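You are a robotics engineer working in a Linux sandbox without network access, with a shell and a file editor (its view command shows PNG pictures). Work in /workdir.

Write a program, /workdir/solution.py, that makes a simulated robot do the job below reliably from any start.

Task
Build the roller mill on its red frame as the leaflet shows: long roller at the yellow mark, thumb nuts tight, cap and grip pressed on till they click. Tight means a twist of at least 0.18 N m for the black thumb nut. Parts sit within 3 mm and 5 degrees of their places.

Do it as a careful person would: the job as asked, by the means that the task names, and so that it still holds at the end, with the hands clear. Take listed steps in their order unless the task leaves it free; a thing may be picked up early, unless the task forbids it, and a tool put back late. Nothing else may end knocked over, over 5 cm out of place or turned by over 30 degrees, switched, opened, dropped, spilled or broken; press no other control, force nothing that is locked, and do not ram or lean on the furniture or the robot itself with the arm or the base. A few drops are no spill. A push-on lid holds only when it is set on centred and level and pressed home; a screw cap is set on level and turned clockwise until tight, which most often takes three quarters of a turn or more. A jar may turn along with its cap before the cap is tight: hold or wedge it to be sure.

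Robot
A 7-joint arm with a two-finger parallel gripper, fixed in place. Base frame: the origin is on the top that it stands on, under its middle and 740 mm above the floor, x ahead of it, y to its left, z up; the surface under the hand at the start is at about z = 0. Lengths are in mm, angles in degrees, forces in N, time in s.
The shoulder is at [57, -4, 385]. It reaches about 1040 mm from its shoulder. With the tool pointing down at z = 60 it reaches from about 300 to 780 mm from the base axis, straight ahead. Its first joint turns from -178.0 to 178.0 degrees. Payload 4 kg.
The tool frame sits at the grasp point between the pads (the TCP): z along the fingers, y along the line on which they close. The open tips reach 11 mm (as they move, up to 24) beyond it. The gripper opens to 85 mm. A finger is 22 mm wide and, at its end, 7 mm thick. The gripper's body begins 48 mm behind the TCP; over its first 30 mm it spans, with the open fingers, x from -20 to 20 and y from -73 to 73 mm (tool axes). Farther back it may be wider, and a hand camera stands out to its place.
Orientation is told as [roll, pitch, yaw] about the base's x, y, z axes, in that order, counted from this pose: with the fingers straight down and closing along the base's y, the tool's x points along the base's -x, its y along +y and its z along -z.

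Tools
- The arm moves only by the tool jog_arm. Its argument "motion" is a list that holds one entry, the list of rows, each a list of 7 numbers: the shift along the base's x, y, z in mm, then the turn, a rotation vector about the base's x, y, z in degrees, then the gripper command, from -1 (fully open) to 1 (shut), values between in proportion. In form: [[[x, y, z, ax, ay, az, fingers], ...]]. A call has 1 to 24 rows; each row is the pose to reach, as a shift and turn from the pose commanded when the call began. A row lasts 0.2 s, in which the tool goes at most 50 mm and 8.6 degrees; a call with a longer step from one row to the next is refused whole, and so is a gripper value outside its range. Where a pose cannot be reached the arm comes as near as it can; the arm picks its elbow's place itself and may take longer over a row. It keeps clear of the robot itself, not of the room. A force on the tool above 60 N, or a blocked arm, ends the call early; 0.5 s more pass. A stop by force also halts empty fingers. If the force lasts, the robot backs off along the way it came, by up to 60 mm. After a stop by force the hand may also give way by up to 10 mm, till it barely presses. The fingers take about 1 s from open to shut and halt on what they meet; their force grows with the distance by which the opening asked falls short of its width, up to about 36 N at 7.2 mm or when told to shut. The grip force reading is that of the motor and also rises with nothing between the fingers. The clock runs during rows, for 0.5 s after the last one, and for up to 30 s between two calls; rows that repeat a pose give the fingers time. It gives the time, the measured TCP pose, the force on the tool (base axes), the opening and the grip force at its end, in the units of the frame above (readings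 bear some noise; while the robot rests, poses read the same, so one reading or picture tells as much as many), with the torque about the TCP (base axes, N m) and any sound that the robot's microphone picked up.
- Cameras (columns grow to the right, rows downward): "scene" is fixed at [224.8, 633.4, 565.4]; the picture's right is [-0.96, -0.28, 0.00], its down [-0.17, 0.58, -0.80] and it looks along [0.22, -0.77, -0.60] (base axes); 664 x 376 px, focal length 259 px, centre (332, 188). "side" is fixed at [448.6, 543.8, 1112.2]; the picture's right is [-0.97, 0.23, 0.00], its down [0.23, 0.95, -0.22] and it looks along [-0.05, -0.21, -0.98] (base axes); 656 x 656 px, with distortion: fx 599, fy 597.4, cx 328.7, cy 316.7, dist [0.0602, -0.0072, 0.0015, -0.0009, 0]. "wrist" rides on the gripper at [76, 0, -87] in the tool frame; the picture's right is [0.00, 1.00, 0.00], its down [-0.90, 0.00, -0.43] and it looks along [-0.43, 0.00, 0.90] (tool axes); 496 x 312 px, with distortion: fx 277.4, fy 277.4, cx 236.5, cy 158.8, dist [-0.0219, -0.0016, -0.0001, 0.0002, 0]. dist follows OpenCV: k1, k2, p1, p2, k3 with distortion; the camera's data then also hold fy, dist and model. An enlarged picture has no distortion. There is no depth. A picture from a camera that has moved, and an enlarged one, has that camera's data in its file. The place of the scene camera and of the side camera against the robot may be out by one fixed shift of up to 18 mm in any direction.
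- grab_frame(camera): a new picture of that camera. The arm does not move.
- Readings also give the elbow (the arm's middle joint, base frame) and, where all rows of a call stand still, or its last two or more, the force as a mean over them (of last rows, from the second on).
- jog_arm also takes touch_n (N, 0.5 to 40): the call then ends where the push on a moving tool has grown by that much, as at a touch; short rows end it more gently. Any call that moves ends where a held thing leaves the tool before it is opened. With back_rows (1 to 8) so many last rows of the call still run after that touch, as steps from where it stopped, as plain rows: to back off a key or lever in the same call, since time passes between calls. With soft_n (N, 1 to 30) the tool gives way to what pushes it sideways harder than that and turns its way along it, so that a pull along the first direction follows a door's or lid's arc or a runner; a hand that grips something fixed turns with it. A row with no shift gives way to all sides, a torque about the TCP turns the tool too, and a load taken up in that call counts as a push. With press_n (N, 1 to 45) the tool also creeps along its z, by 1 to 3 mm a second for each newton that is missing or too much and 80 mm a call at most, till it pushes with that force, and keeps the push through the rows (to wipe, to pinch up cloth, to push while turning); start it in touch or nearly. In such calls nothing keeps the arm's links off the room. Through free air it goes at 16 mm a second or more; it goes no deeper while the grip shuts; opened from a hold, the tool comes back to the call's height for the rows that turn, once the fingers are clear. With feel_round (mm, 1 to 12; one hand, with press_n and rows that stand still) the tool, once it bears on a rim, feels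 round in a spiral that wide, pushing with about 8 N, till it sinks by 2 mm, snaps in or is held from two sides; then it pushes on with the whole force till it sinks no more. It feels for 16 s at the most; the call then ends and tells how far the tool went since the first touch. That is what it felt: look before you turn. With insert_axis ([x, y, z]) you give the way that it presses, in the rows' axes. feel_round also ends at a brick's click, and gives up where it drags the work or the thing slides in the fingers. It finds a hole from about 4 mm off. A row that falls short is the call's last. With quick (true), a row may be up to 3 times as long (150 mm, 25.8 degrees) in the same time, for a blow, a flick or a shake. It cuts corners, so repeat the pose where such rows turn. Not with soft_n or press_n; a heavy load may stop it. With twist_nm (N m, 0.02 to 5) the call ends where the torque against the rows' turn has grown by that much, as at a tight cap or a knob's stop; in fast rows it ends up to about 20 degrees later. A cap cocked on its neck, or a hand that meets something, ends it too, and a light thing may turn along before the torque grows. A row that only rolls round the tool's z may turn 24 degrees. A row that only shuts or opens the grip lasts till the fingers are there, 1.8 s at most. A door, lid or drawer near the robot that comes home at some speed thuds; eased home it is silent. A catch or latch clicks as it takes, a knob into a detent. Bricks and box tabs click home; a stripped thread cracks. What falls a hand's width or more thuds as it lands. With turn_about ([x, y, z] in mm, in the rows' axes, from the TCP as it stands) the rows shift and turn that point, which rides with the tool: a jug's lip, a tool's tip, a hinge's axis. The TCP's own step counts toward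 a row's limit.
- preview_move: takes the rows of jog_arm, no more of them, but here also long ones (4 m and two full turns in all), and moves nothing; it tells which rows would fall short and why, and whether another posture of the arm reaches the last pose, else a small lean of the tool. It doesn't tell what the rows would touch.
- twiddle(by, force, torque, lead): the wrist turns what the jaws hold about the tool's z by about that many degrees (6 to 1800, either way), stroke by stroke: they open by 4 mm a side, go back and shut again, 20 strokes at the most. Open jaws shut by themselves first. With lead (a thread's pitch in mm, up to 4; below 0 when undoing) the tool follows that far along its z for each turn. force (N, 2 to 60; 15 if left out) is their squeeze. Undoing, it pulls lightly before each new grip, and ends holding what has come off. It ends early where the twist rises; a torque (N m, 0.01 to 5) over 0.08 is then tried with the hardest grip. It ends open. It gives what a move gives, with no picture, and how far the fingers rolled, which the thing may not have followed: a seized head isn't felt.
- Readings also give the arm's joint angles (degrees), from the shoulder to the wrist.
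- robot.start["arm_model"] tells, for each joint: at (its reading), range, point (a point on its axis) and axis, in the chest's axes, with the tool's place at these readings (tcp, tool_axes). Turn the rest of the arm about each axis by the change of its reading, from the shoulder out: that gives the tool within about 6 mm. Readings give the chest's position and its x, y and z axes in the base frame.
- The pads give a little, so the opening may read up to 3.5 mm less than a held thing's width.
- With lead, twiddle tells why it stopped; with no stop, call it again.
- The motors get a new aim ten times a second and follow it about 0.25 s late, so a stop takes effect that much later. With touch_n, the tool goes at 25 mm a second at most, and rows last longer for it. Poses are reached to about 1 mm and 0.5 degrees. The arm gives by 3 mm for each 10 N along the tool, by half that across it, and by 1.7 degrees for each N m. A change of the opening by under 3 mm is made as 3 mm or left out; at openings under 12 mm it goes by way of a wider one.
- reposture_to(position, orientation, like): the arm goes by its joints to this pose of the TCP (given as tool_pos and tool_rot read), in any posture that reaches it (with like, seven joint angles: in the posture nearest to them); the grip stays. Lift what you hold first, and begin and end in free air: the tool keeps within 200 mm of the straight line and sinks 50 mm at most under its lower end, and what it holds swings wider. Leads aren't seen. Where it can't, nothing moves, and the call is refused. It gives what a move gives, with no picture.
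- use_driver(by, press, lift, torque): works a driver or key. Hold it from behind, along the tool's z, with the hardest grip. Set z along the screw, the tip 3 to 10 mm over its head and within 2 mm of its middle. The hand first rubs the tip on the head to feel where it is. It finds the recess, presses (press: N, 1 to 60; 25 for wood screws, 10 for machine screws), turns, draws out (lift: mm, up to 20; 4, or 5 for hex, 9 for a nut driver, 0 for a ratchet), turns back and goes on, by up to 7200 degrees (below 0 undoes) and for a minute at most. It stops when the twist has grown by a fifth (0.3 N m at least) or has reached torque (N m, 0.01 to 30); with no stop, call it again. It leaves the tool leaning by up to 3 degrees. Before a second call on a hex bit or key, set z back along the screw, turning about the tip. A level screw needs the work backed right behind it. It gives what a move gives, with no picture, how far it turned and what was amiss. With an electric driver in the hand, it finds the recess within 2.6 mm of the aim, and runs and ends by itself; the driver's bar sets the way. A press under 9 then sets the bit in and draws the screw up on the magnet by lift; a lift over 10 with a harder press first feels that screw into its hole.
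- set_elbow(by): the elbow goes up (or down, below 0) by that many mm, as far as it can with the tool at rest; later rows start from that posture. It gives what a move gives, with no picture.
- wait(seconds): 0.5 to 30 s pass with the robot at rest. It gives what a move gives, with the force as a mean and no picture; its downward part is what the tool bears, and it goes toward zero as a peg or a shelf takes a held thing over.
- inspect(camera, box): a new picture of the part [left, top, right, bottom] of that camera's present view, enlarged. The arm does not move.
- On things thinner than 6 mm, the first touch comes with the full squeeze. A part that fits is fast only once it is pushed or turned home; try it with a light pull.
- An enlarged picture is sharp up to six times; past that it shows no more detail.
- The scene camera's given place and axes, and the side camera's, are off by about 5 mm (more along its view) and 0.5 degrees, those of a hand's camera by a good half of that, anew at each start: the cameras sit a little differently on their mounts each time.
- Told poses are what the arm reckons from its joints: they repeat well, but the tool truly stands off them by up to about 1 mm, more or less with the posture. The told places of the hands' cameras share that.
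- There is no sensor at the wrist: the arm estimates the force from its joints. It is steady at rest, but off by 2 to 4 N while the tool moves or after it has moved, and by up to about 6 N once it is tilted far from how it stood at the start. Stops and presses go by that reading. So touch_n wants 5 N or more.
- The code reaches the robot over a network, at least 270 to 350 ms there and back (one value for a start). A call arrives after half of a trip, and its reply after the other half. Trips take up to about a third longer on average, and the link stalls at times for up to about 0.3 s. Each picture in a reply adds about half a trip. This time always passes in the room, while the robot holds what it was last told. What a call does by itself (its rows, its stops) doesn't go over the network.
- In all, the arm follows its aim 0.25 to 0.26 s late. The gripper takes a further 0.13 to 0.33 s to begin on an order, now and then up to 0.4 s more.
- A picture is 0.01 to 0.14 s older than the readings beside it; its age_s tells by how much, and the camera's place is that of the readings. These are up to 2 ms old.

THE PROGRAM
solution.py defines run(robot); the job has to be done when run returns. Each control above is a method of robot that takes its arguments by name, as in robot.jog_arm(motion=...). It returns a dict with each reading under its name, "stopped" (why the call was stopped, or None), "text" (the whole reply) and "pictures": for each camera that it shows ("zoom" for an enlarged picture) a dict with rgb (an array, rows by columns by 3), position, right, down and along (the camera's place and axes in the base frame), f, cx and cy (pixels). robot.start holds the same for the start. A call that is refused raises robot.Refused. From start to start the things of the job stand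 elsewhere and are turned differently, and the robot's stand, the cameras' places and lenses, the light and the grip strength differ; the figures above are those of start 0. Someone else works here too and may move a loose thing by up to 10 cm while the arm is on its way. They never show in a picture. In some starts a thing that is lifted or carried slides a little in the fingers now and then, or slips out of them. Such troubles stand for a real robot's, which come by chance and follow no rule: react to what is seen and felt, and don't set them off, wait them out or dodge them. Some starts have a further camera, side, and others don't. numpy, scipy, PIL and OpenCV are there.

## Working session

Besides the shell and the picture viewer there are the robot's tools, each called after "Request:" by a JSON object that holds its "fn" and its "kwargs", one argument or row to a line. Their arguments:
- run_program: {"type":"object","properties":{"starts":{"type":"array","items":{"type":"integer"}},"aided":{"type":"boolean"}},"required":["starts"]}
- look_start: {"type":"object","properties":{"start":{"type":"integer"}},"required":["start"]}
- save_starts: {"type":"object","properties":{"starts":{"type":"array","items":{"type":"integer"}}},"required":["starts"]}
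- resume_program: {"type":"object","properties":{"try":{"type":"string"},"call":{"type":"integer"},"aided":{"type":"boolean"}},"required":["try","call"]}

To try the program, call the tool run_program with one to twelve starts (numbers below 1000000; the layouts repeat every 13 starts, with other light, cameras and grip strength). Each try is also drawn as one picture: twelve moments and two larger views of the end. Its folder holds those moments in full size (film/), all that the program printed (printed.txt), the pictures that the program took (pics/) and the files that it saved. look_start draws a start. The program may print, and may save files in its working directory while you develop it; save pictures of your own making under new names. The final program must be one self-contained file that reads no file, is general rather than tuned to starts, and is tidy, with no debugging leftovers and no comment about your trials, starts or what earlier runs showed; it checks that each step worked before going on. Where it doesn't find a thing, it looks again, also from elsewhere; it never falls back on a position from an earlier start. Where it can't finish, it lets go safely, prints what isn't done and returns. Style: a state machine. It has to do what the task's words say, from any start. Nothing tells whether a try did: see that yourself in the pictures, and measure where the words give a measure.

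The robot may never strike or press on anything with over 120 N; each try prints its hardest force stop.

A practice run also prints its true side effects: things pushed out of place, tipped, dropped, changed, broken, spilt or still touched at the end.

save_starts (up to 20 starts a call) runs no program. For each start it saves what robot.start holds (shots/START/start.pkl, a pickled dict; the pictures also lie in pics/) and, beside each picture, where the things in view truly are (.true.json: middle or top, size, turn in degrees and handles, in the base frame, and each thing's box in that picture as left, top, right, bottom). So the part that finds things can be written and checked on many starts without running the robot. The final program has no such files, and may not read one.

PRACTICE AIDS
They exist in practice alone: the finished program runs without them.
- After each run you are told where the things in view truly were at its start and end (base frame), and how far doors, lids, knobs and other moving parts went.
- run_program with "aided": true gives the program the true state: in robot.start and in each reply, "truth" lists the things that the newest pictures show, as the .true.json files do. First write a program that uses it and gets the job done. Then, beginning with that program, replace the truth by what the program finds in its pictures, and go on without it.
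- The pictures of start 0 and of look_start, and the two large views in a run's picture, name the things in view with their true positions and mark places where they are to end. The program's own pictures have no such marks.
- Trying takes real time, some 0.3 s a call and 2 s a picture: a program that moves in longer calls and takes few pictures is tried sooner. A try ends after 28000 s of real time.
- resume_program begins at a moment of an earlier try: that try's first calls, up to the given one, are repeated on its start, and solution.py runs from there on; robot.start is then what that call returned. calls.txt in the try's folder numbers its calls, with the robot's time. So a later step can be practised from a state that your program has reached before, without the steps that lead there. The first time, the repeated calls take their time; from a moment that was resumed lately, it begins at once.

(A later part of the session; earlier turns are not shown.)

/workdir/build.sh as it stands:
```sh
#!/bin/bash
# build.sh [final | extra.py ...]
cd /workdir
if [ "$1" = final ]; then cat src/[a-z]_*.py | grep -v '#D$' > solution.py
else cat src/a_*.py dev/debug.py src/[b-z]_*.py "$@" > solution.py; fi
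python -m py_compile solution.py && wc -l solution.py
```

```bash
cd /workdir; for s in 59 63; do echo == $s; grep -n "TROUBLE\|  plan\|^\[[0-9]*\] found\|HARNESS\|STATE DRAG" runs/037_start$s/log.txt | cut -c1-130 | sed -n '15,200p' | tail -42; done; grep -h "HARNESS" runs/037_start6[01]/log.txt runs/037_start58/log.txt
```

```text
== 59
537:[670] TROUBLE the cheek panel at the other side does not sit in its place 
548:[672]   plan cheek panel [346.18 270.67  66.16] tilt 4.57 lean 2.93 direct Care(wary=6, room=0.8, air=18.0, drops=(0, 1))
595:[722] TROUBLE the cheek panel at the other side does not sit in its place 
599:[722]   plan cheek panel [346.45 269.88  66.23] tilt 3.09 lean 4.41 direct Care(wary=6, room=0.8, air=18.0, drops=(0, 1))
636:[766]   plan short roller [431.73 110.56  16.36] tilt 90.0 lean 30.0 stage Care(wary=0.0, room=0.8, air=18.0, drops=(0, 1, 2.5
663:[798]   plan short roller [611.29 152.41  16.2 ] tilt 90.0 lean 7.5 stage Care(wary=6, room=0.8, air=18.0, drops=(0, 1, 2.5, 4
694:[841]   plan short roller [611.29 152.41  59.5 ] tilt 0.0 lean 0.0 direct Care(wary=6, room=0.8, air=18.0, drops=(0, 1))
737:[890]   plan washer [692.65 319.26  38.8 ] tilt 0.0 lean 0.0 direct Care(wary=6, room=0.8, air=18.0, drops=(0, 1))
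777:[933]   plan washer [696.29 374.14  38.8 ] tilt 0.0 lean 7.5 direct Care(wary=6, room=0.8, air=18.0, drops=(0, 1))
817:[978]   plan spacer tube [747.53 315.62  65.  ] tilt 0.0 lean 7.5 direct Care(wary=6, room=0.8, air=18.0, drops=(0, 1))
833:[997] HARNESS DROP spacer tube [739.6  299.43 121.46]
835:[999] TROUBLE dropped by the harness 
884:[1061] found spacer tube [559.09 501.67   7.89] 90.0 0.52 
886:[1061]   plan spacer tube [751.17 370.5   65.  ] tilt 0.0 lean 15.0 direct Care(wary=6, room=0.8, air=18.0, drops=(0, 1))
925:[1110]   plan spacer tube [559.09 501.67   7.89] tilt 90.0 lean 60.0 direct Care(wary=6, room=0.8, air=18.0, drops=(0, 1))
934:[1113]   plan spacer tube [548.99 501.7    7.89] tilt 90.0 lean 60.0 direct Care(wary=6, room=0.8, air=18.0, drops=(0, 1))
944:[1118] TROUBLE the fingers did not close on the part 
1150:[1379] found spacer tube [586.57 473.71   7.91] 90.0 0.41 
1152:[1389]   plan spacer tube [586.57 473.71   7.91] tilt 90.0 lean 0.0 stage Care(wary=6, room=0.8, air=18.0, drops=(0, 1, 2.5, 
1161:[1396] TROUBLE the spacer tube is no longer there 
1347:[1652] found spacer tube [713.56 336.29  41.31] 82.57 0.6 
1349:[1690]   plan spacer tube [713.56 336.29  41.31] tilt 82.57 lean 20.0 direct Care(wary=0.0, room=0.8, air=7, drops=(0, 1, 2.5
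1350:[1690] STATE DRAG spacer tube at the other side
1372:[1720]   plan spacer tube [748.1  287.61  65.  ] tilt 0.0 lean 7.5 direct Care(wary=6, room=0.8, air=18.0, drops=(0, 1))
1379:[1725] TROUBLE the spacer tube is no longer there 
1383:[1725]   plan spacer tube [754.09 342.28  65.  ] tilt 0.0 lean 15.0 direct Care(wary=6, room=0.8, air=18.0, drops=(0, 1))
1390:[1728] TROUBLE the spacer tube is no longer there 
1600:[2064] found spacer tube [399.46 252.09  78.15] 88.55 0.51 
1602:[2094] TROUBLE there is no spacer tube that the hand can take 
1754:[2342] found spacer tube [631.09 409.21   7.89] 90.0 0.44 
1766:[2366]   plan spacer tube [631.09 409.21   7.89] tilt 90.0 lean 0.0 stage Care(wary=6, room=0.8, air=18.0, drops=(0, 1, 2.5, 
1776:[2399]   plan spacer tube [637.57 403.97   7.9 ] tilt 90.0 lean 0.0 stage Care(wary=6, room=0.8, air=18.0, drops=(0, 1, 2.5, 
1786:[2410] TROUBLE the fingers did not close on the part 
1979:[2723] found spacer tube [566.22 469.11   8.04] 90.0 0.46 
1981:[2729]   plan spacer tube [566.22 469.11   8.04] tilt 90.0 lean 15.0 stage Care(wary=6, room=0.8, air=18.0, drops=(0, 1, 2.5,
1988:[2737] TROUBLE the spacer tube is no longer there 
2200:[3099] found spacer tube [718.93 313.96  28.87] 73.32 0.43 
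2202:[3108]   plan spacer tube [718.93 313.96  28.87] tilt 73.32 lean 1.68 stage Care(wary=6, room=0.8, air=18.0, drops=(0, 1, 2.5
2230:[3166]   plan spacer tube [496.45 387.87   7.9 ] tilt 90.0 lean 15.0 stage Care(wary=6, room=0.8, air=18.0, drops=(0, 1, 2.5,
2239:[3174] TROUBLE the spacer tube is no longer there 
2253:[3187] found spacer tube [504.75 374.65   7.82] 90.0 0.74 
2265:[3197]   plan spacer tube [504.75 374.65   7.82] tilt 90.0 lean 15.0 stage Care(wary=6, room=0.8, air=18.0, drops=(0, 1, 2.5,
== 63
166:[268]   plan bush [512.46 148.37   8.93] tilt 0.0 lean 0.0 direct Care(wary=6, room=0.8, air=18.0, drops=(0, 1))
183:[284] HARNESS DROP bush [421.78 172.99 103.71]
185:[286] TROUBLE dropped by the harness 
424:[620]   plan bush [384.18 357.2    8.95] tilt 0.0 lean 0.0 direct Care(wary=6, room=0.8, air=18.0, drops=(0, 1))
463:[654]   plan bush [326.1  362.21   8.92] tilt 0.0 lean 0.0 direct Care(wary=6, room=0.8, air=18.0, drops=(0, 1))
501:[691]   plan cheek panel [718.79 207.44  64.65] tilt 0.0 lean 0.0 direct Care(wary=6, room=0.8, air=18.0, drops=(0, 1))
537:[726]   plan cheek panel [768.79 207.41  64.65] tilt 0.0 lean 7.5 direct Care(wary=6, room=0.8, air=18.0, drops=(0, 1))
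554:[747] HARNESS DROP cheek panel [370.14 241.43 118.62]
556:[749] TROUBLE dropped by the harness 
576:[774] found cheek panel [357.76 310.91  24.87] 90.0 0.53 
807:[1248]   plan thumb nut [303.09 309.79   8.08] tilt 0.0 lean 7.5 stage Care(wary=6, room=0.8, air=18.0, drops=(0, 1, 2.5, 4))
824:[1269] HARNESS DROP thumb nut [387.05 379.17  75.83]
826:[1270] TROUBLE dropped by the harness 
840:[1280] found thumb nut [346.59 448.8    8.  ] 0.0 0.55 
1052:[1843]   plan cheek panel [357.76 310.91  24.87] tilt 90.0 lean 0.0 direct Care(wary=0.0, room=0.8, air=7, drops=(0, 1, 2.5, 
1053:[1843] STATE DRAG cheek panel at the other side
1130:[1972] found cheek panel [393.43 360.62   2.34] 90.0 0.81 
1280:[2260]   plan cheek panel [393.43 360.62   2.34] tilt 90.0 lean 0.0 stage Care(wary=6, room=0.8, air=18.0, drops=(0, 1, 2.5, 
1290:[2274] TROUBLE the fingers did not close on the part 
1296:[2277] TROUBLE the part slipped out of the fingers 
1313:[2291] found cheek panel [416.35 360.03   2.5 ] 90.0 0.63 
1522:[2679]   plan cheek panel [416.35 360.03   2.5 ] tilt 90.0 lean 0.0 stage Care(wary=6, room=0.8, air=18.0, drops=(0, 1, 2.5, 
1728:[3079]   plan cheek panel [472.81 369.4    2.4 ] tilt 90.0 lean 60.0 direct Care(wary=6, room=0.8, air=18.0, drops=(0, 1))
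1766:[3123]   plan long roller [724.52 117.78  68.95] tilt 0.0 lean 0.0 direct Care(wary=6, room=0.8, air=18.0, drops=(0, 1))
1782:[3138] HARNESS DROP long roller [569.41 230.3  173.64]
1784:[3140] TROUBLE dropped by the harness 
2034:[3626] TROUBLE there is no long roller that the hand can take 
2306:[4107] TROUBLE there is no long roller that the hand can take 
2541:[4562] TROUBLE there is no long roller that the hand can take 
2811:[5077] TROUBLE there is no long roller that the hand can take 
[295] HARNESS DROP long roller [600.48 120.49 108.06]
[778] HARNESS DROP spacer tube [622.83 318.35 142.92]
[1244] HARNESS DROP bush [558.94 343.99 123.72]
[1587] HARNESS DROP thumb nut [245.25 287.18 139.79]
[216] HARNESS DROP bush [417.61  68.04  50.7 ]
[390] HARNESS DROP short roller [521.47  72.29 143.37]
[598] HARNESS DROP washer [526.08 155.58 184.08]
[1093] HARNESS DROP bearing plate [371.08 100.84 205.3 ]
[1459] HARNESS DROP thumb nut [456.18 143.94 171.78]
[445] HARNESS DROP cheek panel [683.6  212.63 100.44]
[1384] HARNESS DROP washer [553.25 305.38 150.26]
[1610] HARNESS DROP bush [561.42 199.51 139.37]
[2008] HARNESS DROP thumb nut [180.88 388.28  36.52]
[2588] HARNESS DROP grip [402.29 315.29 200.76]
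```

View /workdir/runs/037_start63/film.png

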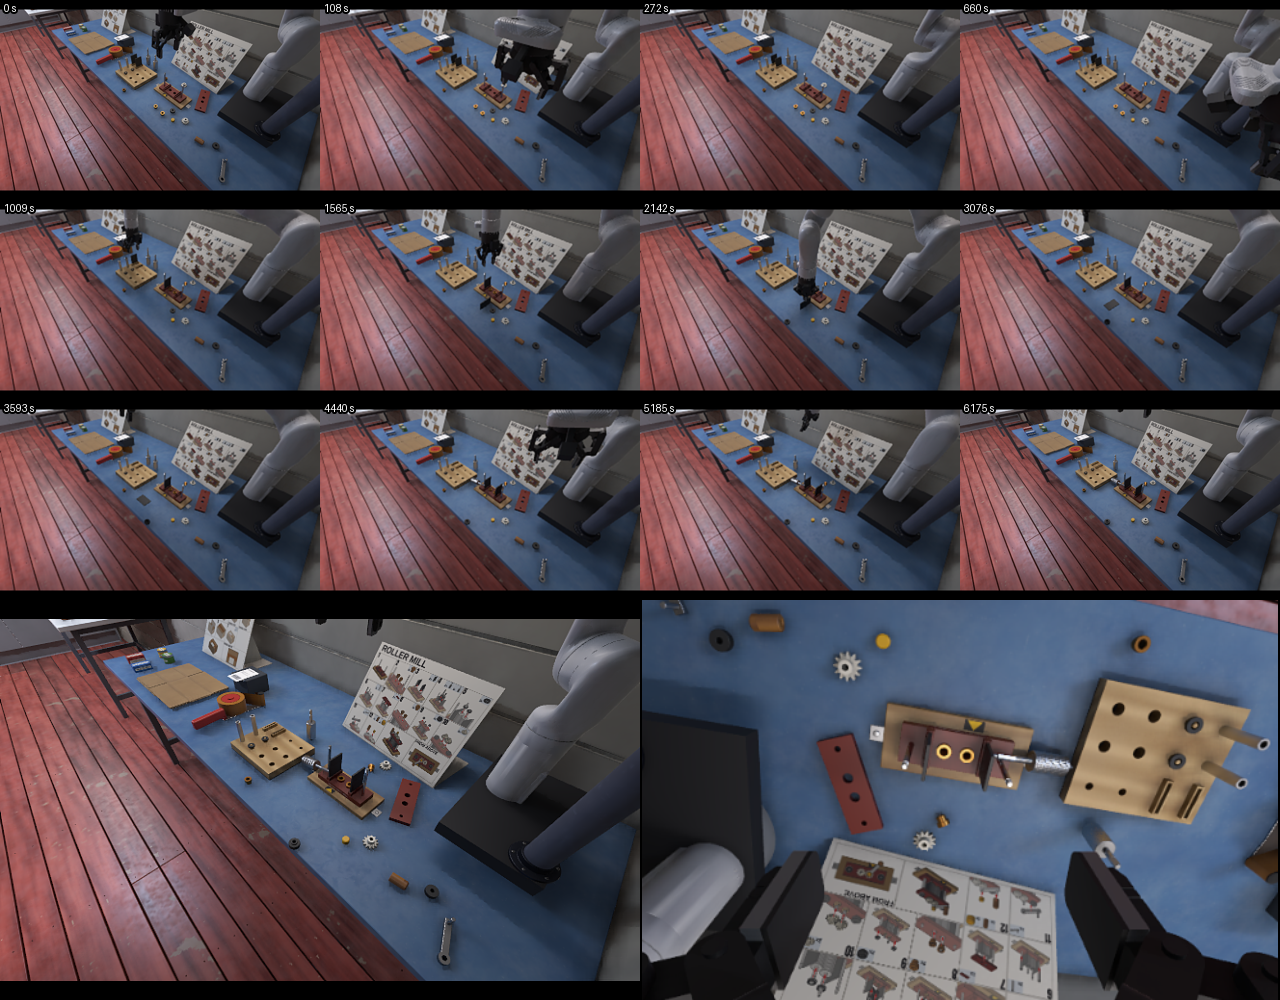

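```bash
cd /workdir; sed -n 1280,1296p runs/037_start63/log.txt | cut -c1-160; sed -n 1782,2034p runs/037_start63/log.txt | grep -v " read \|travel\|no route" | cut -c1-200 | head -40; ls runs/037_start63/film
```

```text
[2260]   plan cheek panel [393.43 360.62   2.34] tilt 90.0 lean 0.0 stage Care(wary=6, room=0.8, air=18.0, drops=(0, 1, 2.5, 4))
[2260] STATE TAKE cheek panel at the other side
[2268]    read 2627.4 [432.7 225.9 206.8] F [ 0.9 -2.5 -0.4] gap 63.2  
[2268]   travel 1 legs to [394.06 373.96  70.96] [48.22 51.89  0.   95.3   0.   32.81 39.03] []
[2269]    read 2630.3 [394.8 373.6  71.6] F [ 0.7 -2.7  0.7] gap 63.2  
[2270]    read 2631.6 [394.8 373.6  71.4] F [ 0.9 -2.6  0.7] gap 63.2  
[2271]   refit 360 cheek panel match 0.82 by [ 0.31 -1.06  0.01] [ 0.   -0.   -0.02]
[2271]    read 2633.2 [395.  372.4  71.5] F [ 1.2 -0.9  0.3] gap 63.2  
[2273]    read 2636.6 [394.6 372.1  23.7] F [ 0.3 -0.5  2.8] gap 63.2  
[2274]    read 2639.5 [395.8 374.4  28.5] F [-0.2 -1.4  9.5] gap 0.0  
[2274] TROUBLE the fingers did not close on the part 
[2274] STATE RECOVER cheek panel at the other side
[2275]    read 2640.8 [395.8 374.4  28.5] F [-0.1 -1.3  9.4] gap 0.0  
[2275]    read 2641.8 [395.8 373.6  28.6] F [ 0.7 -0.6  3. ] gap 0.0  
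[2276]    read 2643.1 [395.8 373.6  28.6] F [ 0.6 -0.7  2.9] gap 0.0  
[2277]    read 2644.4 [394.3 372.   34.5] F [ 0.  -4.3  0.3] gap 0.0 stopped in row 3: the held thing left the tool; the commanded pose is now the measured one 
[2277] TROUBLE the part slipped out of the fingers 
[3138] HARNESS DROP long roller [569.41 230.3  173.64]
[3140] TROUBLE dropped by the harness 
[3140] STATE RECOVER long roller
[3141] STATE FIND_PARTS long roller
[3148]   identify 497 [543.6 220.5  10. ] [('long roller', 90, 0.35), ('long roller', 90, 0.3)]
[3161]   second look 497 498 long roller [506.99 226.53  26.42] tilt 81.66 score 0.32 from 0.35
[3178]   identify 502 [368.09  46.85  10.  ] [('long roller', 90, 0.07), ('long roller', 90, 0.0)]
[3184]   identify 504 [ 605.17 -208.63   10.  ] [('long roller', 90, 0.0), ('long roller', 90, 0.0)]
[3196]   identify 507 [366.74  48.06  10.  ] [('long roller', 90, 0.14), ('long roller', 90, 0.13)]
[3252]   identify 512 [546.39 222.11  10.  ] [('long roller', 90, 0.29), ('long roller', 0, 0.21)]
[3254]   identify 513 [367.92  47.52  10.  ] [('long roller', 90, 0.08), ('long roller', 90, 0.07)]
[3264]   second look 512 514 long roller [506.71 226.65  27.18] tilt 77.04 score 0.38 from 0.21
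[3272]   identify 516 [368.8   46.73  10.  ] [('long roller', 90, 0.15), ('long roller', 90, 0.07)]
[3275]   identify 517 [545.76 224.77  10.  ] [('long roller', 90, 0.27), ('long roller', 90, 0.0)]
[3295]   identify 521 [-121.79  461.43   10.  ] [('long roller', 0, 0.16), ('long roller', 90, 0.13), ('bush', 90, 0.01), ('bush', 90, 0.01), ('bush', 73, 0.01)]
[3302]   mill 523 match 0.74 off home [ 0.18 -0.04 -0.05] -0.07
[3303]   seat search 524 0.09 [ 1.1  -2.14  3.27]
[3309]   identify 526 [544.92 214.61  10.  ] [('long roller', 90, 0.36), ('long roller', 90, 0.34)]
[3316]   identify 528 [366.89  47.95  10.  ] [('long roller', 90, 0.14), ('long roller', 0, 0.09)]
[3319]   identify 529 [546.17 229.47  10.  ] [('long roller', 90, 0.31), ('long roller', 90, 0.27)]
[3347]   identify 535 [546.92 220.    10.  ] [('long roller', 90, 0.25), ('long roller', 90, 0.18)]
[3370]   REFUSED [ 37.   -6.4  30.6 129.1  12.   69.5  27.4] -> [ 21.11 -15.52  30.   138.24  20.3   67.16  37.39]
[3388]   REFUSED [-26.5 -21.5   1.1  98.4   0.6 103.1  67.5] -> [ -28.74  -20.78    0.    140.53   18.12   96.27 -155.17]
[3390]   REFUSED [-30.1   6.9 -43.9 108.9  -1.4 102.8  99.5] -> [-34.31  35.65 -90.   119.29  -3.17 102.47 130.68]
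[3394]   REFUSED [  1.   19.7  -1.1 109.9   1.  100.6  16.3] -> [ 26.9   26.15  45.37 117.03   3.89  98.36 -56.91]
[3405]   identify 539 [369.4   46.75  10.  ] [('long roller', 90, 0.13), ('long roller', 90, 0.12)]
[3408]   identify 540 [541.26 229.54  10.  ] [('long roller', 90, 0.37), ('long roller', 90, 0.15), ('long roller', 0, 0.03)]
[3419]   REFUSED [ 21.7  22.1   1.9  89.7  -0.9  68.2 -59.3] -> [ 35.09 -22.26   0.   132.24  10.66  80.92  42.21]
[3439]   identify 545 [369.64  47.77  10.  ] [('long roller', 0, 0.12), ('long roller', 90, 0.0)]
[3442]   mill 546 match 0.7 off home [0.62 0.59 0.24] 0.01
[3443]   seat search 547 0.07 [ 0.14 -0.63  0.19]
[3450]   identify 548 [594.49 187.96  38.09] [('bush', 73, 0.44), ('long roller', 90, 0.21), ('long roller', 90, 0.17), ('bush', 0, 0.12), ('bush', 90, 0.03)]
[3455]   identify 550 [594.51 237.96  38.09] [('bush', 0, 0.21), ('long roller', 90, 0.16), ('long roller', 0, 0.15), ('bush', 73, 0.08), ('bush', 73, 0.07)]
[3460]   identify 552 [594.53 287.96  38.09] [('bush', 0, 0.21), ('long roller', 0, 0.17), ('bush', 90, 0.16), ('long roller', 90, 0.14), ('bush', 90, 0.12)]
[3465]   identify 555 [594.55 337.96  38.09] [('long roller', 90, 0.21), ('long roller', 90, 0.15), ('long roller', 90, 0.14), ('bush', 90, 0.13), ('bush', 90, 0.04)]
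[3469]   identify 556 [654.49 187.94  38.09] [('bush', 73, 0.45), ('bush', 90, 0.33), ('bush', 90, 0.18), ('long roller', 90, 0.15), ('bush', 73, 0.15)]
[3473]   identify 558 [654.51 237.94  38.09] [('bush', 73, 0.45), ('bush', 180, 0.19), ('bush', 0, 0.16), ('bush', 73, 0.11), ('long roller', 0, 0.09)]
[3477]   identify 560 [654.53 287.94  38.09] [('bush', 180, 0.21), ('bush', 0, 0.16), ('bush', 73, 0.13), ('bush', 90, 0.11), ('bush', 73, 0.1)]
[3481]   identify 563 [654.55 337.94  38.09] [('long roller', 90, 0.21), ('long roller', 90, 0.2), ('bush', 73, 0.18), ('bush', 73, 0.15), ('long roller', 0, 0.07)]
[3487]   identify 564 [714.49 187.91  38.09] [('bush', 73, 0.45), ('bush', 90, 0.3), ('bush', 0, 0.18), ('long roller', 90, 0.15), ('long roller', 90, 0.13)]
00_0s.png
01_108s.png
02_272s.png
03_660s.png
04_1009s.png
05_1565s.png
06_2142s.png
07_3076s.png
08_3593s.png
09_4440s.png
10_5185s.png
11_6175s.png
```

```bash
cd /workdir; sed -n '835,885p;925,945p' runs/037_start59/log.txt | grep -v "travel\|no route" | awk '!/ read /||NR>28' | cut -c1-190; sed -n '1150,1162p;1766,1787p;2230,2275p' runs/037_start59/log.txt | grep -v "travel\|no route\| read " | cut -c1-170; echo; sed -n 185,424p runs/037_start63/log.txt | grep -v " read \|travel\|no route\|REFUSED" | cut -c1-170 | head -16; cat dev/ov2.py
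```

```text
[999] TROUBLE dropped by the harness 
[999] STATE RECOVER spacer tube at the marked side
[1000] STATE FIND_PARTS spacer tube at the marked side
[1004]   refit 189 tray match 0.93 by [ 0.2  -0.23  0.03] [-0.    0.   -0.02]
[1008]   identify 191 [566.8  124.04  10.  ] [('spacer tube', 90, 0.44), ('spacer tube', 90, 0.09)]
[1019]   identify 194 [ 586.05 -114.49   10.  ] [('spacer tube', 0, 0.07), ('spacer tube', 90, 0.0)]
[1043]    read 1387.7 [601.4 425.5 356.8] F [ 3.4  1.8 -0.9] gap 85.1  stops so far: 1
[1044]    read 1389.1 [601.2 425.7 357.2] F [ 3.1  2.1 -0.8] gap 85.1  stops so far: 1
[1046]   identify 200 [572.03 467.41  10.  ] [('spacer tube', 90, 0.4), ('spacer tube', 90, 0.32)]
[1048]   identify 201 [567.42 489.22  10.  ] [('spacer tube', 90, 0.32), ('spacer tube', 90, 0.26)]
[1049]    read 1395.1 [559.6 477.8 364.9] F [ 3.9  1.5 -1.8] gap 85.1  stops so far: 1
[1049]    read 1396.4 [559.6 477.8 365.1] F [ 3.7  1.7 -1.8] gap 85.1  stops so far: 1
[1054]   second look 200 202 spacer tube [561.63 472.19   7.89] tilt 90.0 score 0.41 from 0.4
[1056]    read 1401.6 [558.9 508.1 365.4] F [ 3.   1.  -0.6] gap 85.1  stops so far: 1
[1056]    read 1402.9 [559.  508.  365.3] F [ 2.9  1.  -0.5] gap 85.1  stops so far: 1
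[1061]   second look 201 203 spacer tube [559.09 501.67   7.89] tilt 90.0 score 0.52 from 0.32
[1061] found spacer tube [559.09 501.67   7.89] 90.0 0.52 
[1061] STATE PLAN spacer tube at the marked side
[1110]   plan spacer tube [559.09 501.67   7.89] tilt 90.0 lean 60.0 direct Care(wary=6, room=0.8, air=18.0, drops=(0, 1))
[1110] STATE TAKE spacer tube at the other side
[1110]    read 1475.0 [454.2 270.1 234.2] F [2.8 1.4 0.1] gap 29.3  stops so far: 1
[1112]    read 1478.2 [495.5 336.3 141. ] F [1.9 0.8 0.5] gap 29.3  stops so far: 1
[1112]    read 1481.4 [477.5 501.5  50.5] F [2.7 1.3 0.4] gap 29.3  stops so far: 1
[1113]    read 1482.8 [477.6 501.8  50.8] F [2.9 1.8 0.2] gap 29.3  stops so far: 1
[1113]   refit 211 spacer tube match 0.32 by [-10.1    0.03  -0.  ] [ 0.    0.   -0.24]
[1113] STATE PLAN spacer tube at the other side
[1113]   plan spacer tube [548.99 501.7    7.89] tilt 90.0 lean 60.0 direct Care(wary=6, room=0.8, air=18.0, drops=(0, 1))
[1113] STATE TAKE spacer tube at the other side
[1114]    read 1485.1 [477.6 501.7  50.7] F [2.8 1.8 0.1] gap 29.3  stops so far: 1
[1114]    read 1486.3 [467.8 501.9  50.5] F [ 3.6  2.5 -0.3] gap 29.3  stops so far: 1
[1115]    read 1487.6 [467.9 502.1  50.2] F [ 3.8  2.6 -0.4] gap 29.3  stops so far: 1
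[1116]   refit 212 spacer tube match 0.33 by [-4.87  0.05  0.  ] [-0.   -0.   -0.03]
[1116]    read 1489.2 [463.3 502.   50.3] F [ 3.3  3.  -0.6] gap 29.3  stops so far: 1
[1117]    read 1492.8 [509.8 501.2  23. ] F [2.  1.4 2. ] gap 29.3  stops so far: 1
[1118]    read 1495.0 [509.7 501.3  23.4] F [2.  1.4 2.1] gap 0.0  stops so far: 1
[1118] TROUBLE the fingers did not close on the part 
[1118] STATE RECOVER spacer tube at the other side
[1379] found spacer tube [586.57 473.71   7.91] 90.0 0.41 
[1379] STATE PLAN spacer tube at the other side
[1389]   plan spacer tube [586.57 473.71   7.91] tilt 90.0 lean 0.0 stage Care(wary=6, room=0.8, air=18.0, drops=(0, 1, 2.5, 4))
[1389] STATE TAKE spacer tube at the other side
[1396]   refit 273 spacer tube match 0.19 by [ 0.54  0.63 -0.  ] [ 0.   -0.    0.06]
[1396] TROUBLE the spacer tube is no longer there 
[1396] STATE RECOVER spacer tube at the other side
[2366]   plan spacer tube [631.09 409.21   7.89] tilt 90.0 lean 0.0 stage Care(wary=6, room=0.8, air=18.0, drops=(0, 1, 2.5, 4))
[2366] STATE TAKE spacer tube at the other side
[2376]   refit 464 spacer tube match 0.42 by [ 6.47 -5.24  0.  ] [-0.   -0.   -0.04]
[2376] STATE PLAN spacer tube at the other side
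[2399]   plan spacer tube [637.57 403.97   7.9 ] tilt 90.0 lean 0.0 stage Care(wary=6, room=0.8, air=18.0, drops=(0, 1, 2.5, 4))
[2399] STATE TAKE spacer tube at the other side
[2408]   refit 465 spacer tube match 0.42 by [ 0.34 -0.39  0.  ] [ 0.    0.   -0.01]
[2410] TROUBLE the fingers did not close on the part 
[2410] STATE RECOVER spacer tube at the other side
[3166]   plan spacer tube [496.45 387.87   7.9 ] tilt 90.0 lean 15.0 stage Care(wary=6, room=0.8, air=18.0, drops=(0, 1, 2.5, 4))
[3166] STATE TAKE spacer tube at the other side
[3174]   refit 605 spacer tube match 0.18 by [-9.08 -4.29  0.  ] [ 0.   -0.   -0.75]
[3174] TROUBLE the spacer tube is no longer there 
[3174] STATE RECOVER spacer tube at the other side
[3176] STATE FIND_PARTS spacer tube at the other side
[3183]   refit 606 tray match 0.94 by [ 0.24 -0.17  0.02] [0.   0.   0.02]
[3187]   identify 608 [442.9 376.2  10. ] [('spacer tube', 90, 0.74), ('spacer tube', 90, 0.5)]
[3187] found spacer tube [504.75 374.65   7.82] 90.0 0.74 
[3188] STATE PLAN spacer tube at the other side
[3190]   mill 609 match 0.74 off home [ 0.57 -0.06 -0.02] 0.08
[3190] STATE CHECK spacer tube at the other side
[3191]   check 610 cheek panel match 0.8 by [-0.28  0.34 -0.49] [-0.11  0.45 -0.2 ]
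[3192]   check 611 cheek panel match 0.93 by [-0.2  -0.03 -0.49] [-0.04  0.56  0.03]
[3193]   check 612 long roller match 0.64 by [-0.05  0.01 -0.09] [ 0.05 -0.1  -0.  ]
[3194]   check 613 short roller match 0.73 by [0.08 0.11 0.05] [ 0.05  0.08 -0.  ]
[3194] STATE PLAN spacer tube at the other side
[3197]   plan spacer tube [504.75 374.65   7.82] tilt 90.0 lean 15.0 stage Care(wary=6, room=0.8, air=18.0, drops=(0, 1, 2.5, 4))
[3197] STATE TAKE spacer tube at the other side
[3201]   refit 614 spacer tube match 0.76 by [0.11 0.96 0.02] [ 0.   -0.   -0.23]

[286] TROUBLE dropped by the harness 
[286] STATE RECOVER bush at the marked side
[286] STATE FIND_PARTS bush at the marked side
[289]   identify None [368.85  47.29  10.  ] []
[292]   identify None [368.56  46.49  10.  ] []
[295]   identify None [ 606.68 -208.46   10.  ] []
[300]   identify None [367.13  47.66  10.  ] []
[304]   identify None [ 187.95 -150.49   10.  ] []
[337]   identify None [-216.84  206.19   10.  ] []
[342]   identify None [369.28  46.3   10.  ] []
[377]   mill 78 match 0.75 off home [ 0.47 -0.25  0.38] -0.04
[378]   seat search 79 0.11 [ 0.18 -0.02 -0.45]
[381]   identify None [369.8   47.06  10.  ] []
[384]   identify None [369.24  45.93  10.  ] []
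[387]   identify None [370.12  45.03  10.  ] []
[397]   identify None [370.96  46.8   10.  ] []
# overlay of the state as it was just after the picture had been used (that of the next picture, moved with the hand for a load)
exec(open('dev/lib.py').read())
V=load(sys.argv[1]); idx=eval(sys.argv[2]); ims=[]; sc=float(sys.argv[4]) if len(sys.argv)>4 else 1
for i in idx:
    if i>=len(V): continue
    v=V[i]; n=V[min(i+1,len(V)-1)]; w=world_of(n)
    if n.d['load']:
        t=min(w.things,key=lambda t:norm((t.pose-n.d['hand']@n.d['hold']).ravel()))
        t.pose=v.d['hand']@n.d['hold']
    im=cv2.resize(bgr(v),None,fx=sc,fy=sc,interpolation=cv2.INTER_CUBIC if sc>1 else cv2.INTER_AREA)
    if len(sys.argv)<=5:
        for t in w.things:
            if t.kind is not STAND: draw(v,t.kind.shape,t.pose,sc,im,(0,255,0),w.blockers(t))
    ims.append(label(im,v.number))
mont(ims,'view/a.png',int(sys.argv[3]))
```

```bash
cd /workdir; export OMP_NUM_THREADS=1; ./build.sh >/dev/null; python dev/ov2.py 37_59 "[199,200,202,203,211,212,273,464,465,605,608,614]" 3 0.85
```

```text
(no output)
```

View /workdir/view/a.png

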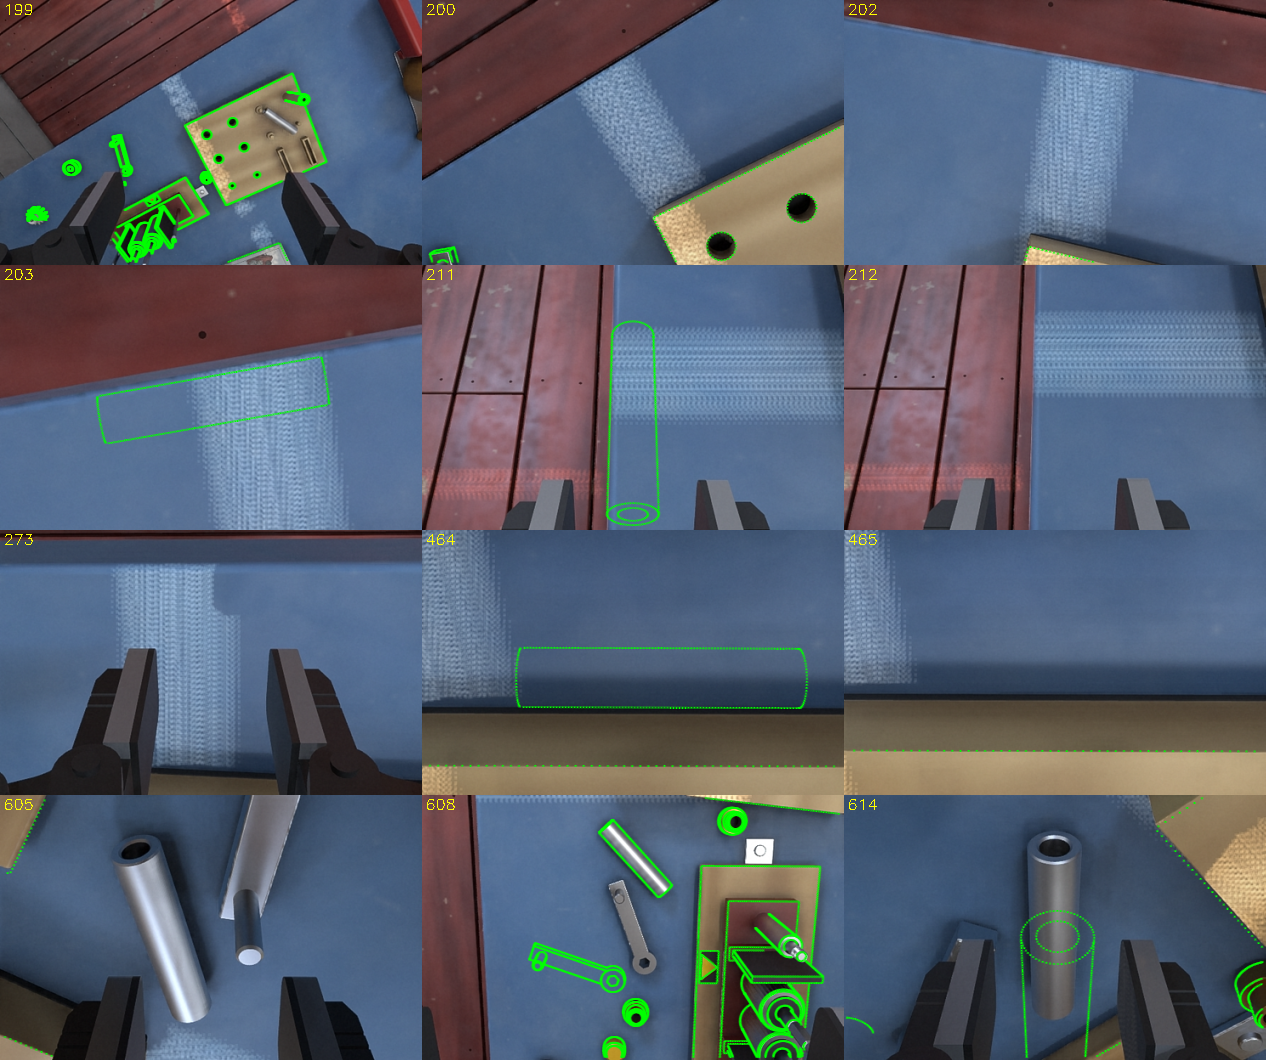

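```bash
cd /workdir; export OMP_NUM_THREADS=1; sed -n 160,200p runs/037_start63/log.txt | grep "load\|refit\|found" | cut -c1-100; python dev/ov2.py 37_63 "[66,67,68,69,70,78]" 3 0.85; cat src/d_fit.py
```

```text
[266] found long roller [724.52 117.78  68.95] 0.0 0.49 
[272]   refit 62 bush match 0.71 by [0.6  0.16 0.01] [ 0. -0. -0.]
[281]   load 63 bush match 0.67 by [ 0.03 -0.03 -0.17] [ 0.39  0.01 -0.  ] gap 22.0 F -2.1
# ---------------------------------------------------------------- pictures and edge fitting

COARSE = (8, 6, 4, 3, 2, 1.5, 1.2, 1, 1)  # how far from a model's edges, in pixels, those of a picture are sought in turn
WEAK_MATCH, GOOD_MATCH, CLEAR_MATCH = 0.28, 0.4, 0.5  # shares of a model's edges that the pictures show


class View:
    """An undistorted picture and the pose of its camera (x right, y down, z along)."""

    def __init__(self, picture, told=None, correction=np.eye(4)):
        axes = np.array([picture["right"], picture["down"], picture["along"]]).T
        self.told = rigid(Rotation.from_matrix(axes).as_matrix(), picture["position"]) if told is None else told
        self.correct(correction)
        self.rgb = np.asarray(picture["rgb"], np.float32)
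        self.focal, self.centre = picture["f"], np.array([picture["cx"], picture["cy"]]) - 0.5
        self.size = np.array(self.rgb.shape[1::-1])
        self.hand = []  # the fingers, where they are in the picture
        self.fields = {}

    def correct(self, correction):
        self.pose = self.told @ correction
        self.eye = self.pose[:3, 3]
        vars(self).pop("ground", None)

    def two_tone(self, mask):
        """The same view with a mask in place of its picture."""
        view = copy(self)
        view.rgb, view.fields = np.dstack([mask * np.float32(100) + 50] * 3), {}
        return view

    def pixels(self, in_camera):
        return in_camera[:, :2] / np.maximum(in_camera[:, 2:], 1.0) * self.focal + self.centre

    def project(self, points):
        return self.pixels(apply(inverse(self.pose), np.atleast_2d(points)))

    def covers(self, pixels, border=3):
        return np.all((pixels > border) & (pixels < self.size - 1 - border), axis=-1)

    def on_level(self, pixels, z):
        """The points at this height that pixels show."""
        rays = (np.asarray(pixels) - self.centre) / self.focal @ self.pose[:3, :2].T + self.pose[:3, 2]
        return self.eye + rays * (z - self.eye[2]) / np.minimum(rays[..., 2:], -0.02)

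    @cached_property
    def ground(self):
        """For each pixel, the point that it would show of a bare table."""
        return self.on_level(np.dstack(np.meshgrid(*map(np.arange, self.size))), 0.0)

    @cached_property
    def blueness(self):
        """About 0.4 on the table, 0 on grey things, below -0.3 on warm ones."""
        smooth = cv2.GaussianBlur(self.rgb, (0, 0), 0.9) + 10
        return np.log(smooth[..., 2] / smooth[..., 0])

    def covered(self, blockers, grow):
        """The pixels in which these things stand before the table."""
        ground = self.ground[::2, ::2]
        coarse = hidden(blockers, ground.reshape(-1, 3), self.eye, grow).reshape(ground.shape[:2])
        return coarse.repeat(2, 0).repeat(2, 1)[:self.size[1], :self.size[0]]

    def field(self, blur):
        """The colour structure tensor (xx, yy, xy), in units of the picture's grain."""
        if blur not in self.fields:
            smooth = cv2.GaussianBlur(np.sqrt(self.rgb + 6), (0, 0), blur)
            gx, gy = cv2.Scharr(smooth, -1, 1, 0) / 32, cv2.Scharr(smooth, -1, 0, 1) / 32
            tensor = np.dstack([(gx * gx).sum(2), (gy * gy).sum(2), (gx * gy).sum(2)])
            grain = 6 * np.median(tensor[..., 0] + tensor[..., 1]) + (0.08 / blur) ** 2
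            self.fields[blur] = (tensor / grain).astype(np.float32)
        return self.fields[blur]


def sample(image, pixels):
    pixels = np.atleast_3d(pixels.astype(np.float32)) if pixels.ndim == 3 else pixels.astype(np.float32)[:, None]
    return cv2.remap(image, pixels, None, cv2.INTER_LINEAR, borderMode=cv2.BORDER_CONSTANT)


def hidden(blockers, points, eye, grow=0.4):
    """Whether any of the (shape, pose) pairs lies between each point and the eye."""
    covered = np.zeros(len(points), bool)
    for shape, pose in blockers:
        local, own_eye = apply(inverse(pose), points), apply(inverse(pose), eye)
        middle, radius = shape.ball
        rays = unit(local - own_eye)
        near = ~covered & (norm(np.cross(rays, middle - own_eye)) < radius + grow)
        if near.any():
            covered[near] = shape.hides(local[near], own_eye, grow)
    return covered


def seen_edges(view, shape, in_camera, blockers=()):
    """The shape's unhidden edge points, their pixels and their normals in the picture."""
    points, tangents = shape.edges(inverse(in_camera)[:3, 3])
    pixels = view.pixels(apply(in_camera, points))
    along = unit(view.pixels(apply(in_camera, points + 0.2 * tangents)) - pixels)
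    free = view.covers(pixels)
    free[free] = ~hidden([*blockers, *view.hand], apply(view.pose @ in_camera, points[free]), view.eye)
    return points[free], pixels[free], along[free, ::-1] * (1, -1)


def edge_offsets(view, pixels, normals, reach):
    """How far along each normal the likeliest edge lies, and how clear it is (0 to 1)."""
    offsets = np.arange(-np.ceil(2 * reach) - 1, np.ceil(2 * reach) + 1.5, 1.0)
    tensor = sample(view.field(1.0), pixels[:, None] + offsets[:, None] * normals[:, None])
    nx, ny = normals[:, :1], normals[:, 1:]
    across = np.maximum(tensor[..., 0] * nx * nx + tensor[..., 1] * ny * ny + 2 * tensor[..., 2] * nx * ny, 0)
    total = tensor[..., 0] + tensor[..., 1]
    strength = np.sqrt(across)
    before, here, after = strength[:, :-2], strength[:, 1:-1], strength[:, 2:]
    clear = (across / (total + 1) * (across / (total + 1e-6)) ** 3)[:, 1:-1] * ((here >= before) & (here > after))
    place = offsets[1:-1] + np.clip(0.5 * (before - after) / np.minimum(before - 2 * here + after, -1e-6), -0.5, 0.5)
    best = np.argmax(clear * (here + 1e-6) ** 0.25 * np.exp(-0.5 * (place / reach) ** 2), axis=1)
    rows = np.arange(len(pixels))
    return place[rows, best], clear[rows, best]


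def adjust(terms, spread, reaches=COARSE[2:]):
    """Finds the parameters that lay models on their edges.

    A term is (view, shape, function from the parameters to the shape's pose in the camera, blockers);
    spread tells how far each parameter may lie from zero. Gives the parameters and each term's match.
    """
    spread = np.asarray(spread, float)
    values, matches = np.zeros(len(spread)), []
    for reach in reaches:
        normal, right, matches = np.diag(spread ** -2.0), -values * spread ** -2.0, []
        for view, shape, place, blockers in terms:
            points, pixels, normals = seen_edges(view, shape, place(values), blockers)
            if len(points) < 8:
                matches.append(0.0)
                continue
            offsets, clear = edge_offsets(view, pixels, normals, reach)
            slopes = np.array([np.sum((view.pixels(apply(place(values + 0.01 * e), points)) - pixels) * normals, 1) / 0.01
                               for e in np.eye(len(spread))]).T
            weights = clear / (1 + (offsets / (0.7 * reach)) ** 2) ** 2 * min(1, 150 / len(points)) / reach ** 2
            normal += slopes.T @ (slopes * weights[:, None])
            right += slopes.T @ (offsets * weights)
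            matches.append(float(np.mean(clear * np.exp(-0.5 * (offsets / 1.2) ** 2))))
        values = values + np.linalg.solve(normal, right)
    return values, matches


def locate(views, shape, pose, spread, blockers=(), reaches=COARSE[2:], axes=np.eye(4)):
    """Shifts and turns a pose, along these axes, till the shape fits the pictures. Gives it and its match.

    A spread of nine values also lets the later pictures be shifted against the first.
    """
    pivot = rigid(axes[:3, :3], apply(pose, shape.ball[0]))
    from_pivot = inverse(pivot) @ pose

    def placer(view):
        to_view, later = inverse(view.pose) @ pivot, view is not views[0]
        return lambda values: to_view @ shift(*values[6:] * later) @ nudge(values[:6]) @ from_pivot

    values, matches = adjust([(view, shape, placer(view), blockers) for view in views], np.maximum(spread, 1e-3), reaches)
    return pivot @ nudge(values[:6]) @ from_pivot, float(np.mean(matches))


def best(fits):
    """Of pairs that end in a match, the one with the best."""
    return max(fits, key=lambda pair: pair[1], default=(None, 0.0))


def slide(view, shape, pose, reach, blockers=(), blur=1.6):
    """Slides the shape on its level by up to reach (mm) to where it fits best. Gives the score and the pose."""
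    points, pixels, normals = seen_edges(view, shape, inverse(view.pose) @ pose, blockers)
    if len(pixels) < 12:
        return 0.0, pose
    every = max(1, len(pixels) // 160)
    pixels, normals = pixels[::every], normals[::every]
    stride = max(1, int(blur))
    span = int(min(reach * view.focal / norm(pose[:3, 3] - view.eye), 250) / stride) + 1
    tensor = view.field(blur)[::stride, ::stride]
    total = tensor[..., 0] + tensor[..., 1] + 2
    cosine, sine = (np.pad(part / total, span + 1) for part in (tensor[..., 0] - tensor[..., 1], 2 * tensor[..., 2]))
    score = np.zeros((2 * span + 1, 2 * span + 1), np.float32)
    for (u, v), (nx, ny) in zip(np.rint(pixels / stride).astype(int) + 1, normals.astype(np.float32)):
        window = np.s_[v:v + 2 * span + 1, u:u + 2 * span + 1]
        score += (nx * nx - ny * ny) * cosine[window] + 2 * nx * ny * sine[window]
    v, u = np.unravel_index(np.argmax(score), score.shape)
    middle = apply(pose, points.mean(0))
    moved = view.on_level(view.project(middle)[0] + (np.array([u, v]) - span) * stride, middle[2])
    return float(score[v, u] / len(pixels)), shift(*(moved - middle)) @ pose


def locate_near(view, shape, pose, spread, blockers):
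    """Locates a shape; where it does not fit well, also from where it slides to within a few millimetres."""
    fits = [locate([view], shape, pose, spread, blockers, COARSE[1:])]
    if fits[0][1] < CLEAR_MATCH:
        fits.append(locate([view], shape, slide(view, shape, pose, 4, blockers, 2.0)[1], spread, blockers, COARSE[1:]))
    return best(fits)


def triangulate(views, shape, pose, reaches, blockers):
    """Shifts a pose to where the rays meet on which two pictures show the shape. Gives the score and the pose."""
    slid = [slide(view, shape, pose, reach, blockers, 2.0) for view, reach in zip(views, reaches)]
    rays = [unit(apply(there, shape.ball[0]) - view.eye) for view, (_, there) in zip(views, slid)]
    across = [np.eye(3) - np.outer(ray, ray) for ray in rays]
    middle = np.linalg.lstsq(sum(across), sum(each @ view.eye for each, view in zip(across, views)), rcond=None)[0]
    return sum(score for score, _ in slid), shift(*middle - apply(pose, shape.ball[0])) @ pose
```

View /workdir/view/a.png

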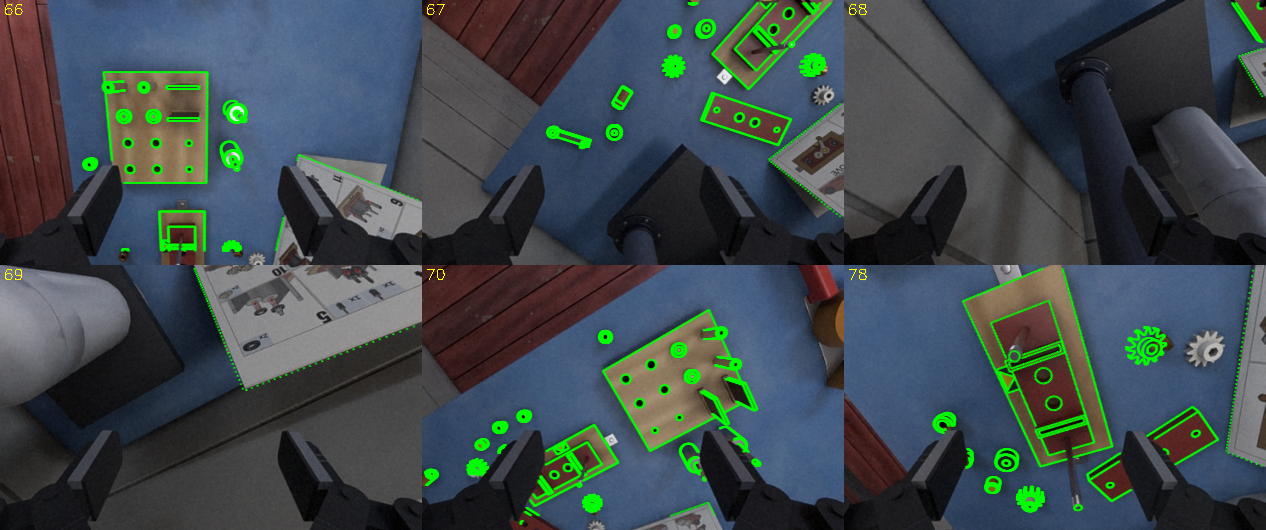

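```bash
cd /workdir; grep -n -B14 -A14 "arm was stopped" runs/037_start59/log.txt | cut -c1-230; grep "found crank" runs/037_start59/log.txt; grep -l "arm was stopped" runs/03*/log.txt; grep -n -B3 -A1 "hand was stopped" runs/037_start60/log.txt | cut -c1-200 | head -40
```

```text
145-[225]    read 243.1 [587.9 407.9  98.8] F [ 1.5  2.  -1.4] gap 34.8  
146-[227]    read 248.2 [739.3 460.3  81.6] F [ 2.5  1.6 -0.5] gap 34.8  
147-[227]    read 249.5 [738.9 460.6  80.9] F [ 2.5  1.6 -1.1] gap 34.8  
148-[228]   upended 0.14 as it is 0.77
149-[228]   refit 57 bush match 0.77 by [-1.29 -0.15 -0.02] [-0.    0.    0.01]
150-[229]    read 251.2 [737.5 460.7  81.2] F [ 2.7  2.3 -1. ] gap 34.8  
151-[231]    read 254.9 [765.  460.1  34.5] F [2.1 1.6 0.6] gap 34.8  
152-[232]    read 257.2 [764.6 460.4  33.9] F [1.6 1.6 0.8] gap 22.0  
153-[234]    read 260.6 [764.5 460.3  82.7] F [ 2.9  2.9 -1.2] gap 22.0  
154-[234]    read 262.0 [764.5 460.   82.1] F [ 3.   2.8 -1.3] gap 22.0  
155-[235]   load 58 bush match 0.78 by [-0.13  0.01  0.25] [ 0.07 -0.01 -0.15] gap 22.0 F -1.3
156-[235] STATE FIT bush at the other side
157-[237]   REFUSED [ 39.2  81.9  -3.1  25.7  27.7  51.3 127.6] -> [ 34.41  53.37   0.    66.83  -9.54  88.38 -16.9 ]
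158-[242]    read 271.6 [451.6 301.2  98. ] F [ 2.   0.1 -1.9] gap 22.0 the arm was blocked (hand on something outside); the commanded pose is now the measured one stops so far: 1
159:[242] TROUBLE the arm was stopped on its way 
160-[242] STATE RECOVER bush at the other side
161-[243]    read 272.9 [451.6 302.3  97.9] F [ 1.1  1.4 -1.5] gap 22.0  stops so far: 1
162-[246]    read 277.5 [451.2 302.4 170.6] F [ 1.1  2.2 -1.2] gap 22.0  stops so far: 1
163-[246] STATE FIT bush at the other side
164-[246]   travel 2 legs to [381.63 272.41  99.85] [ 33.57  58.48   0.    80.45  -9.73  70.01 -13.07] [[435.0, 292.0, 196.0]]
165-[247]    read 278.9 [435.5 292.1 195.9] F [ 3.3  2.2 -0.2] gap 22.0  stops so far: 1
166-[248]    read 280.3 [382.1 272.4  99.9] F [ 2.3 -0.2 -1.6] gap 22.0  stops so far: 1
167-[249]    read 281.7 [382.1 272.4  99.8] F [ 2.3 -0.2 -1.5] gap 22.0  stops so far: 1
168-[250]   load 59 bush match 0.71 by [ 0.23 -0.02 -0.22] [ 0.05  0.16 -0.11] gap 22.0 F -1.5
169-[251]   mill 60 match 0.78 off home [ 0.61  0.17 -0.33] -0.05
170-[252]   sight 61 frame match 0.7 by [-0.18 -0.05  0.  ] 0.0
171-[253]    read 285.8 [381.4 272.4  68.5] F [ 2.   1.1 -0.6] gap 22.0  stops so far: 1
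172-[254]    read 287.2 [381.4 272.3  68.5] F [ 2.2  0.9 -0.7] gap 22.0  stops so far: 1
173-[254]     settle [-0.13  0.18  0.19] [-0.13  0.32 -0.18]
[75] found crank [407.47 424.38  17.97] 0.0 0.77 
runs/031_start38/log.txt
runs/037_start59/log.txt
266-[310]   mill 78 match 0.69 off home [ 0.42  0.43 -0.03] -0.03
267-[311]   sight 79 bush match 0.39 by [ 0.02 -0.15  0.  ] -0.0
268-[312]    read 386.4 [366.2 223.2 218.5] F [ 6.  -0.5 -1.6] gap 9.2 stopped in row 3: the force on the tool changed by as much as was asked; the commanded pose now lies on the row's line, as far al
269:[312] TROUBLE the hand was stopped on its way 
270-[312] STATE RECOVER long roller
--
298-[352]   load poor 88 0.43
299-[355]   load 88 long roller match 0.47 by [-0.36  0.04 -0.05] [ 0.06 -0.75 -0.02] gap 8.5 F 16.4
300-[358]    read 426.0 [383.8 404.  124.8] F [-0.3  0.7 -2.4] gap 8.5 stopped in row 3: the force on the tool changed by as much as was asked; the commanded pose now lies on the row's line, as far al
301:[358] TROUBLE the hand was stopped on its way 
302-[358] STATE RECOVER long roller
--
321-[397]   mill 96 match 0.77 off home [ 0.28 -0.08  0.05] 0.01
322-[397]   sight 97 bush match 0.1 by [-0.02  0.12 -0.  ] 0.0
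323-[400]    read 463.7 [364.1 221.7 148.3] F [ 0.1  0.4 -1. ] gap 8.5 stopped in row 13: the force on the tool changed by as much as was asked; the commanded pose now lies on the row's line, as far a
324:[400] TROUBLE the hand was stopped on its way 
325-[400] STATE RECOVER long roller
--
344-[434]   mill 104 match 0.72 off home [-0.23  0.08 -0.1 ] -0.11
345-[434]   sight 105 bush match 0.61 by [-0.58 -0.17  0.  ] -0.0
346-[437]    read 498.5 [354.9 232.2 160.6] F [ 0.3  0.  -2.4] gap 8.5 stopped in row 9: the force on the tool changed by as much as was asked; the commanded pose now lies on the row's line, as far al
347:[437] TROUBLE the hand was stopped on its way 
348-[437] STATE RECOVER long roller
```

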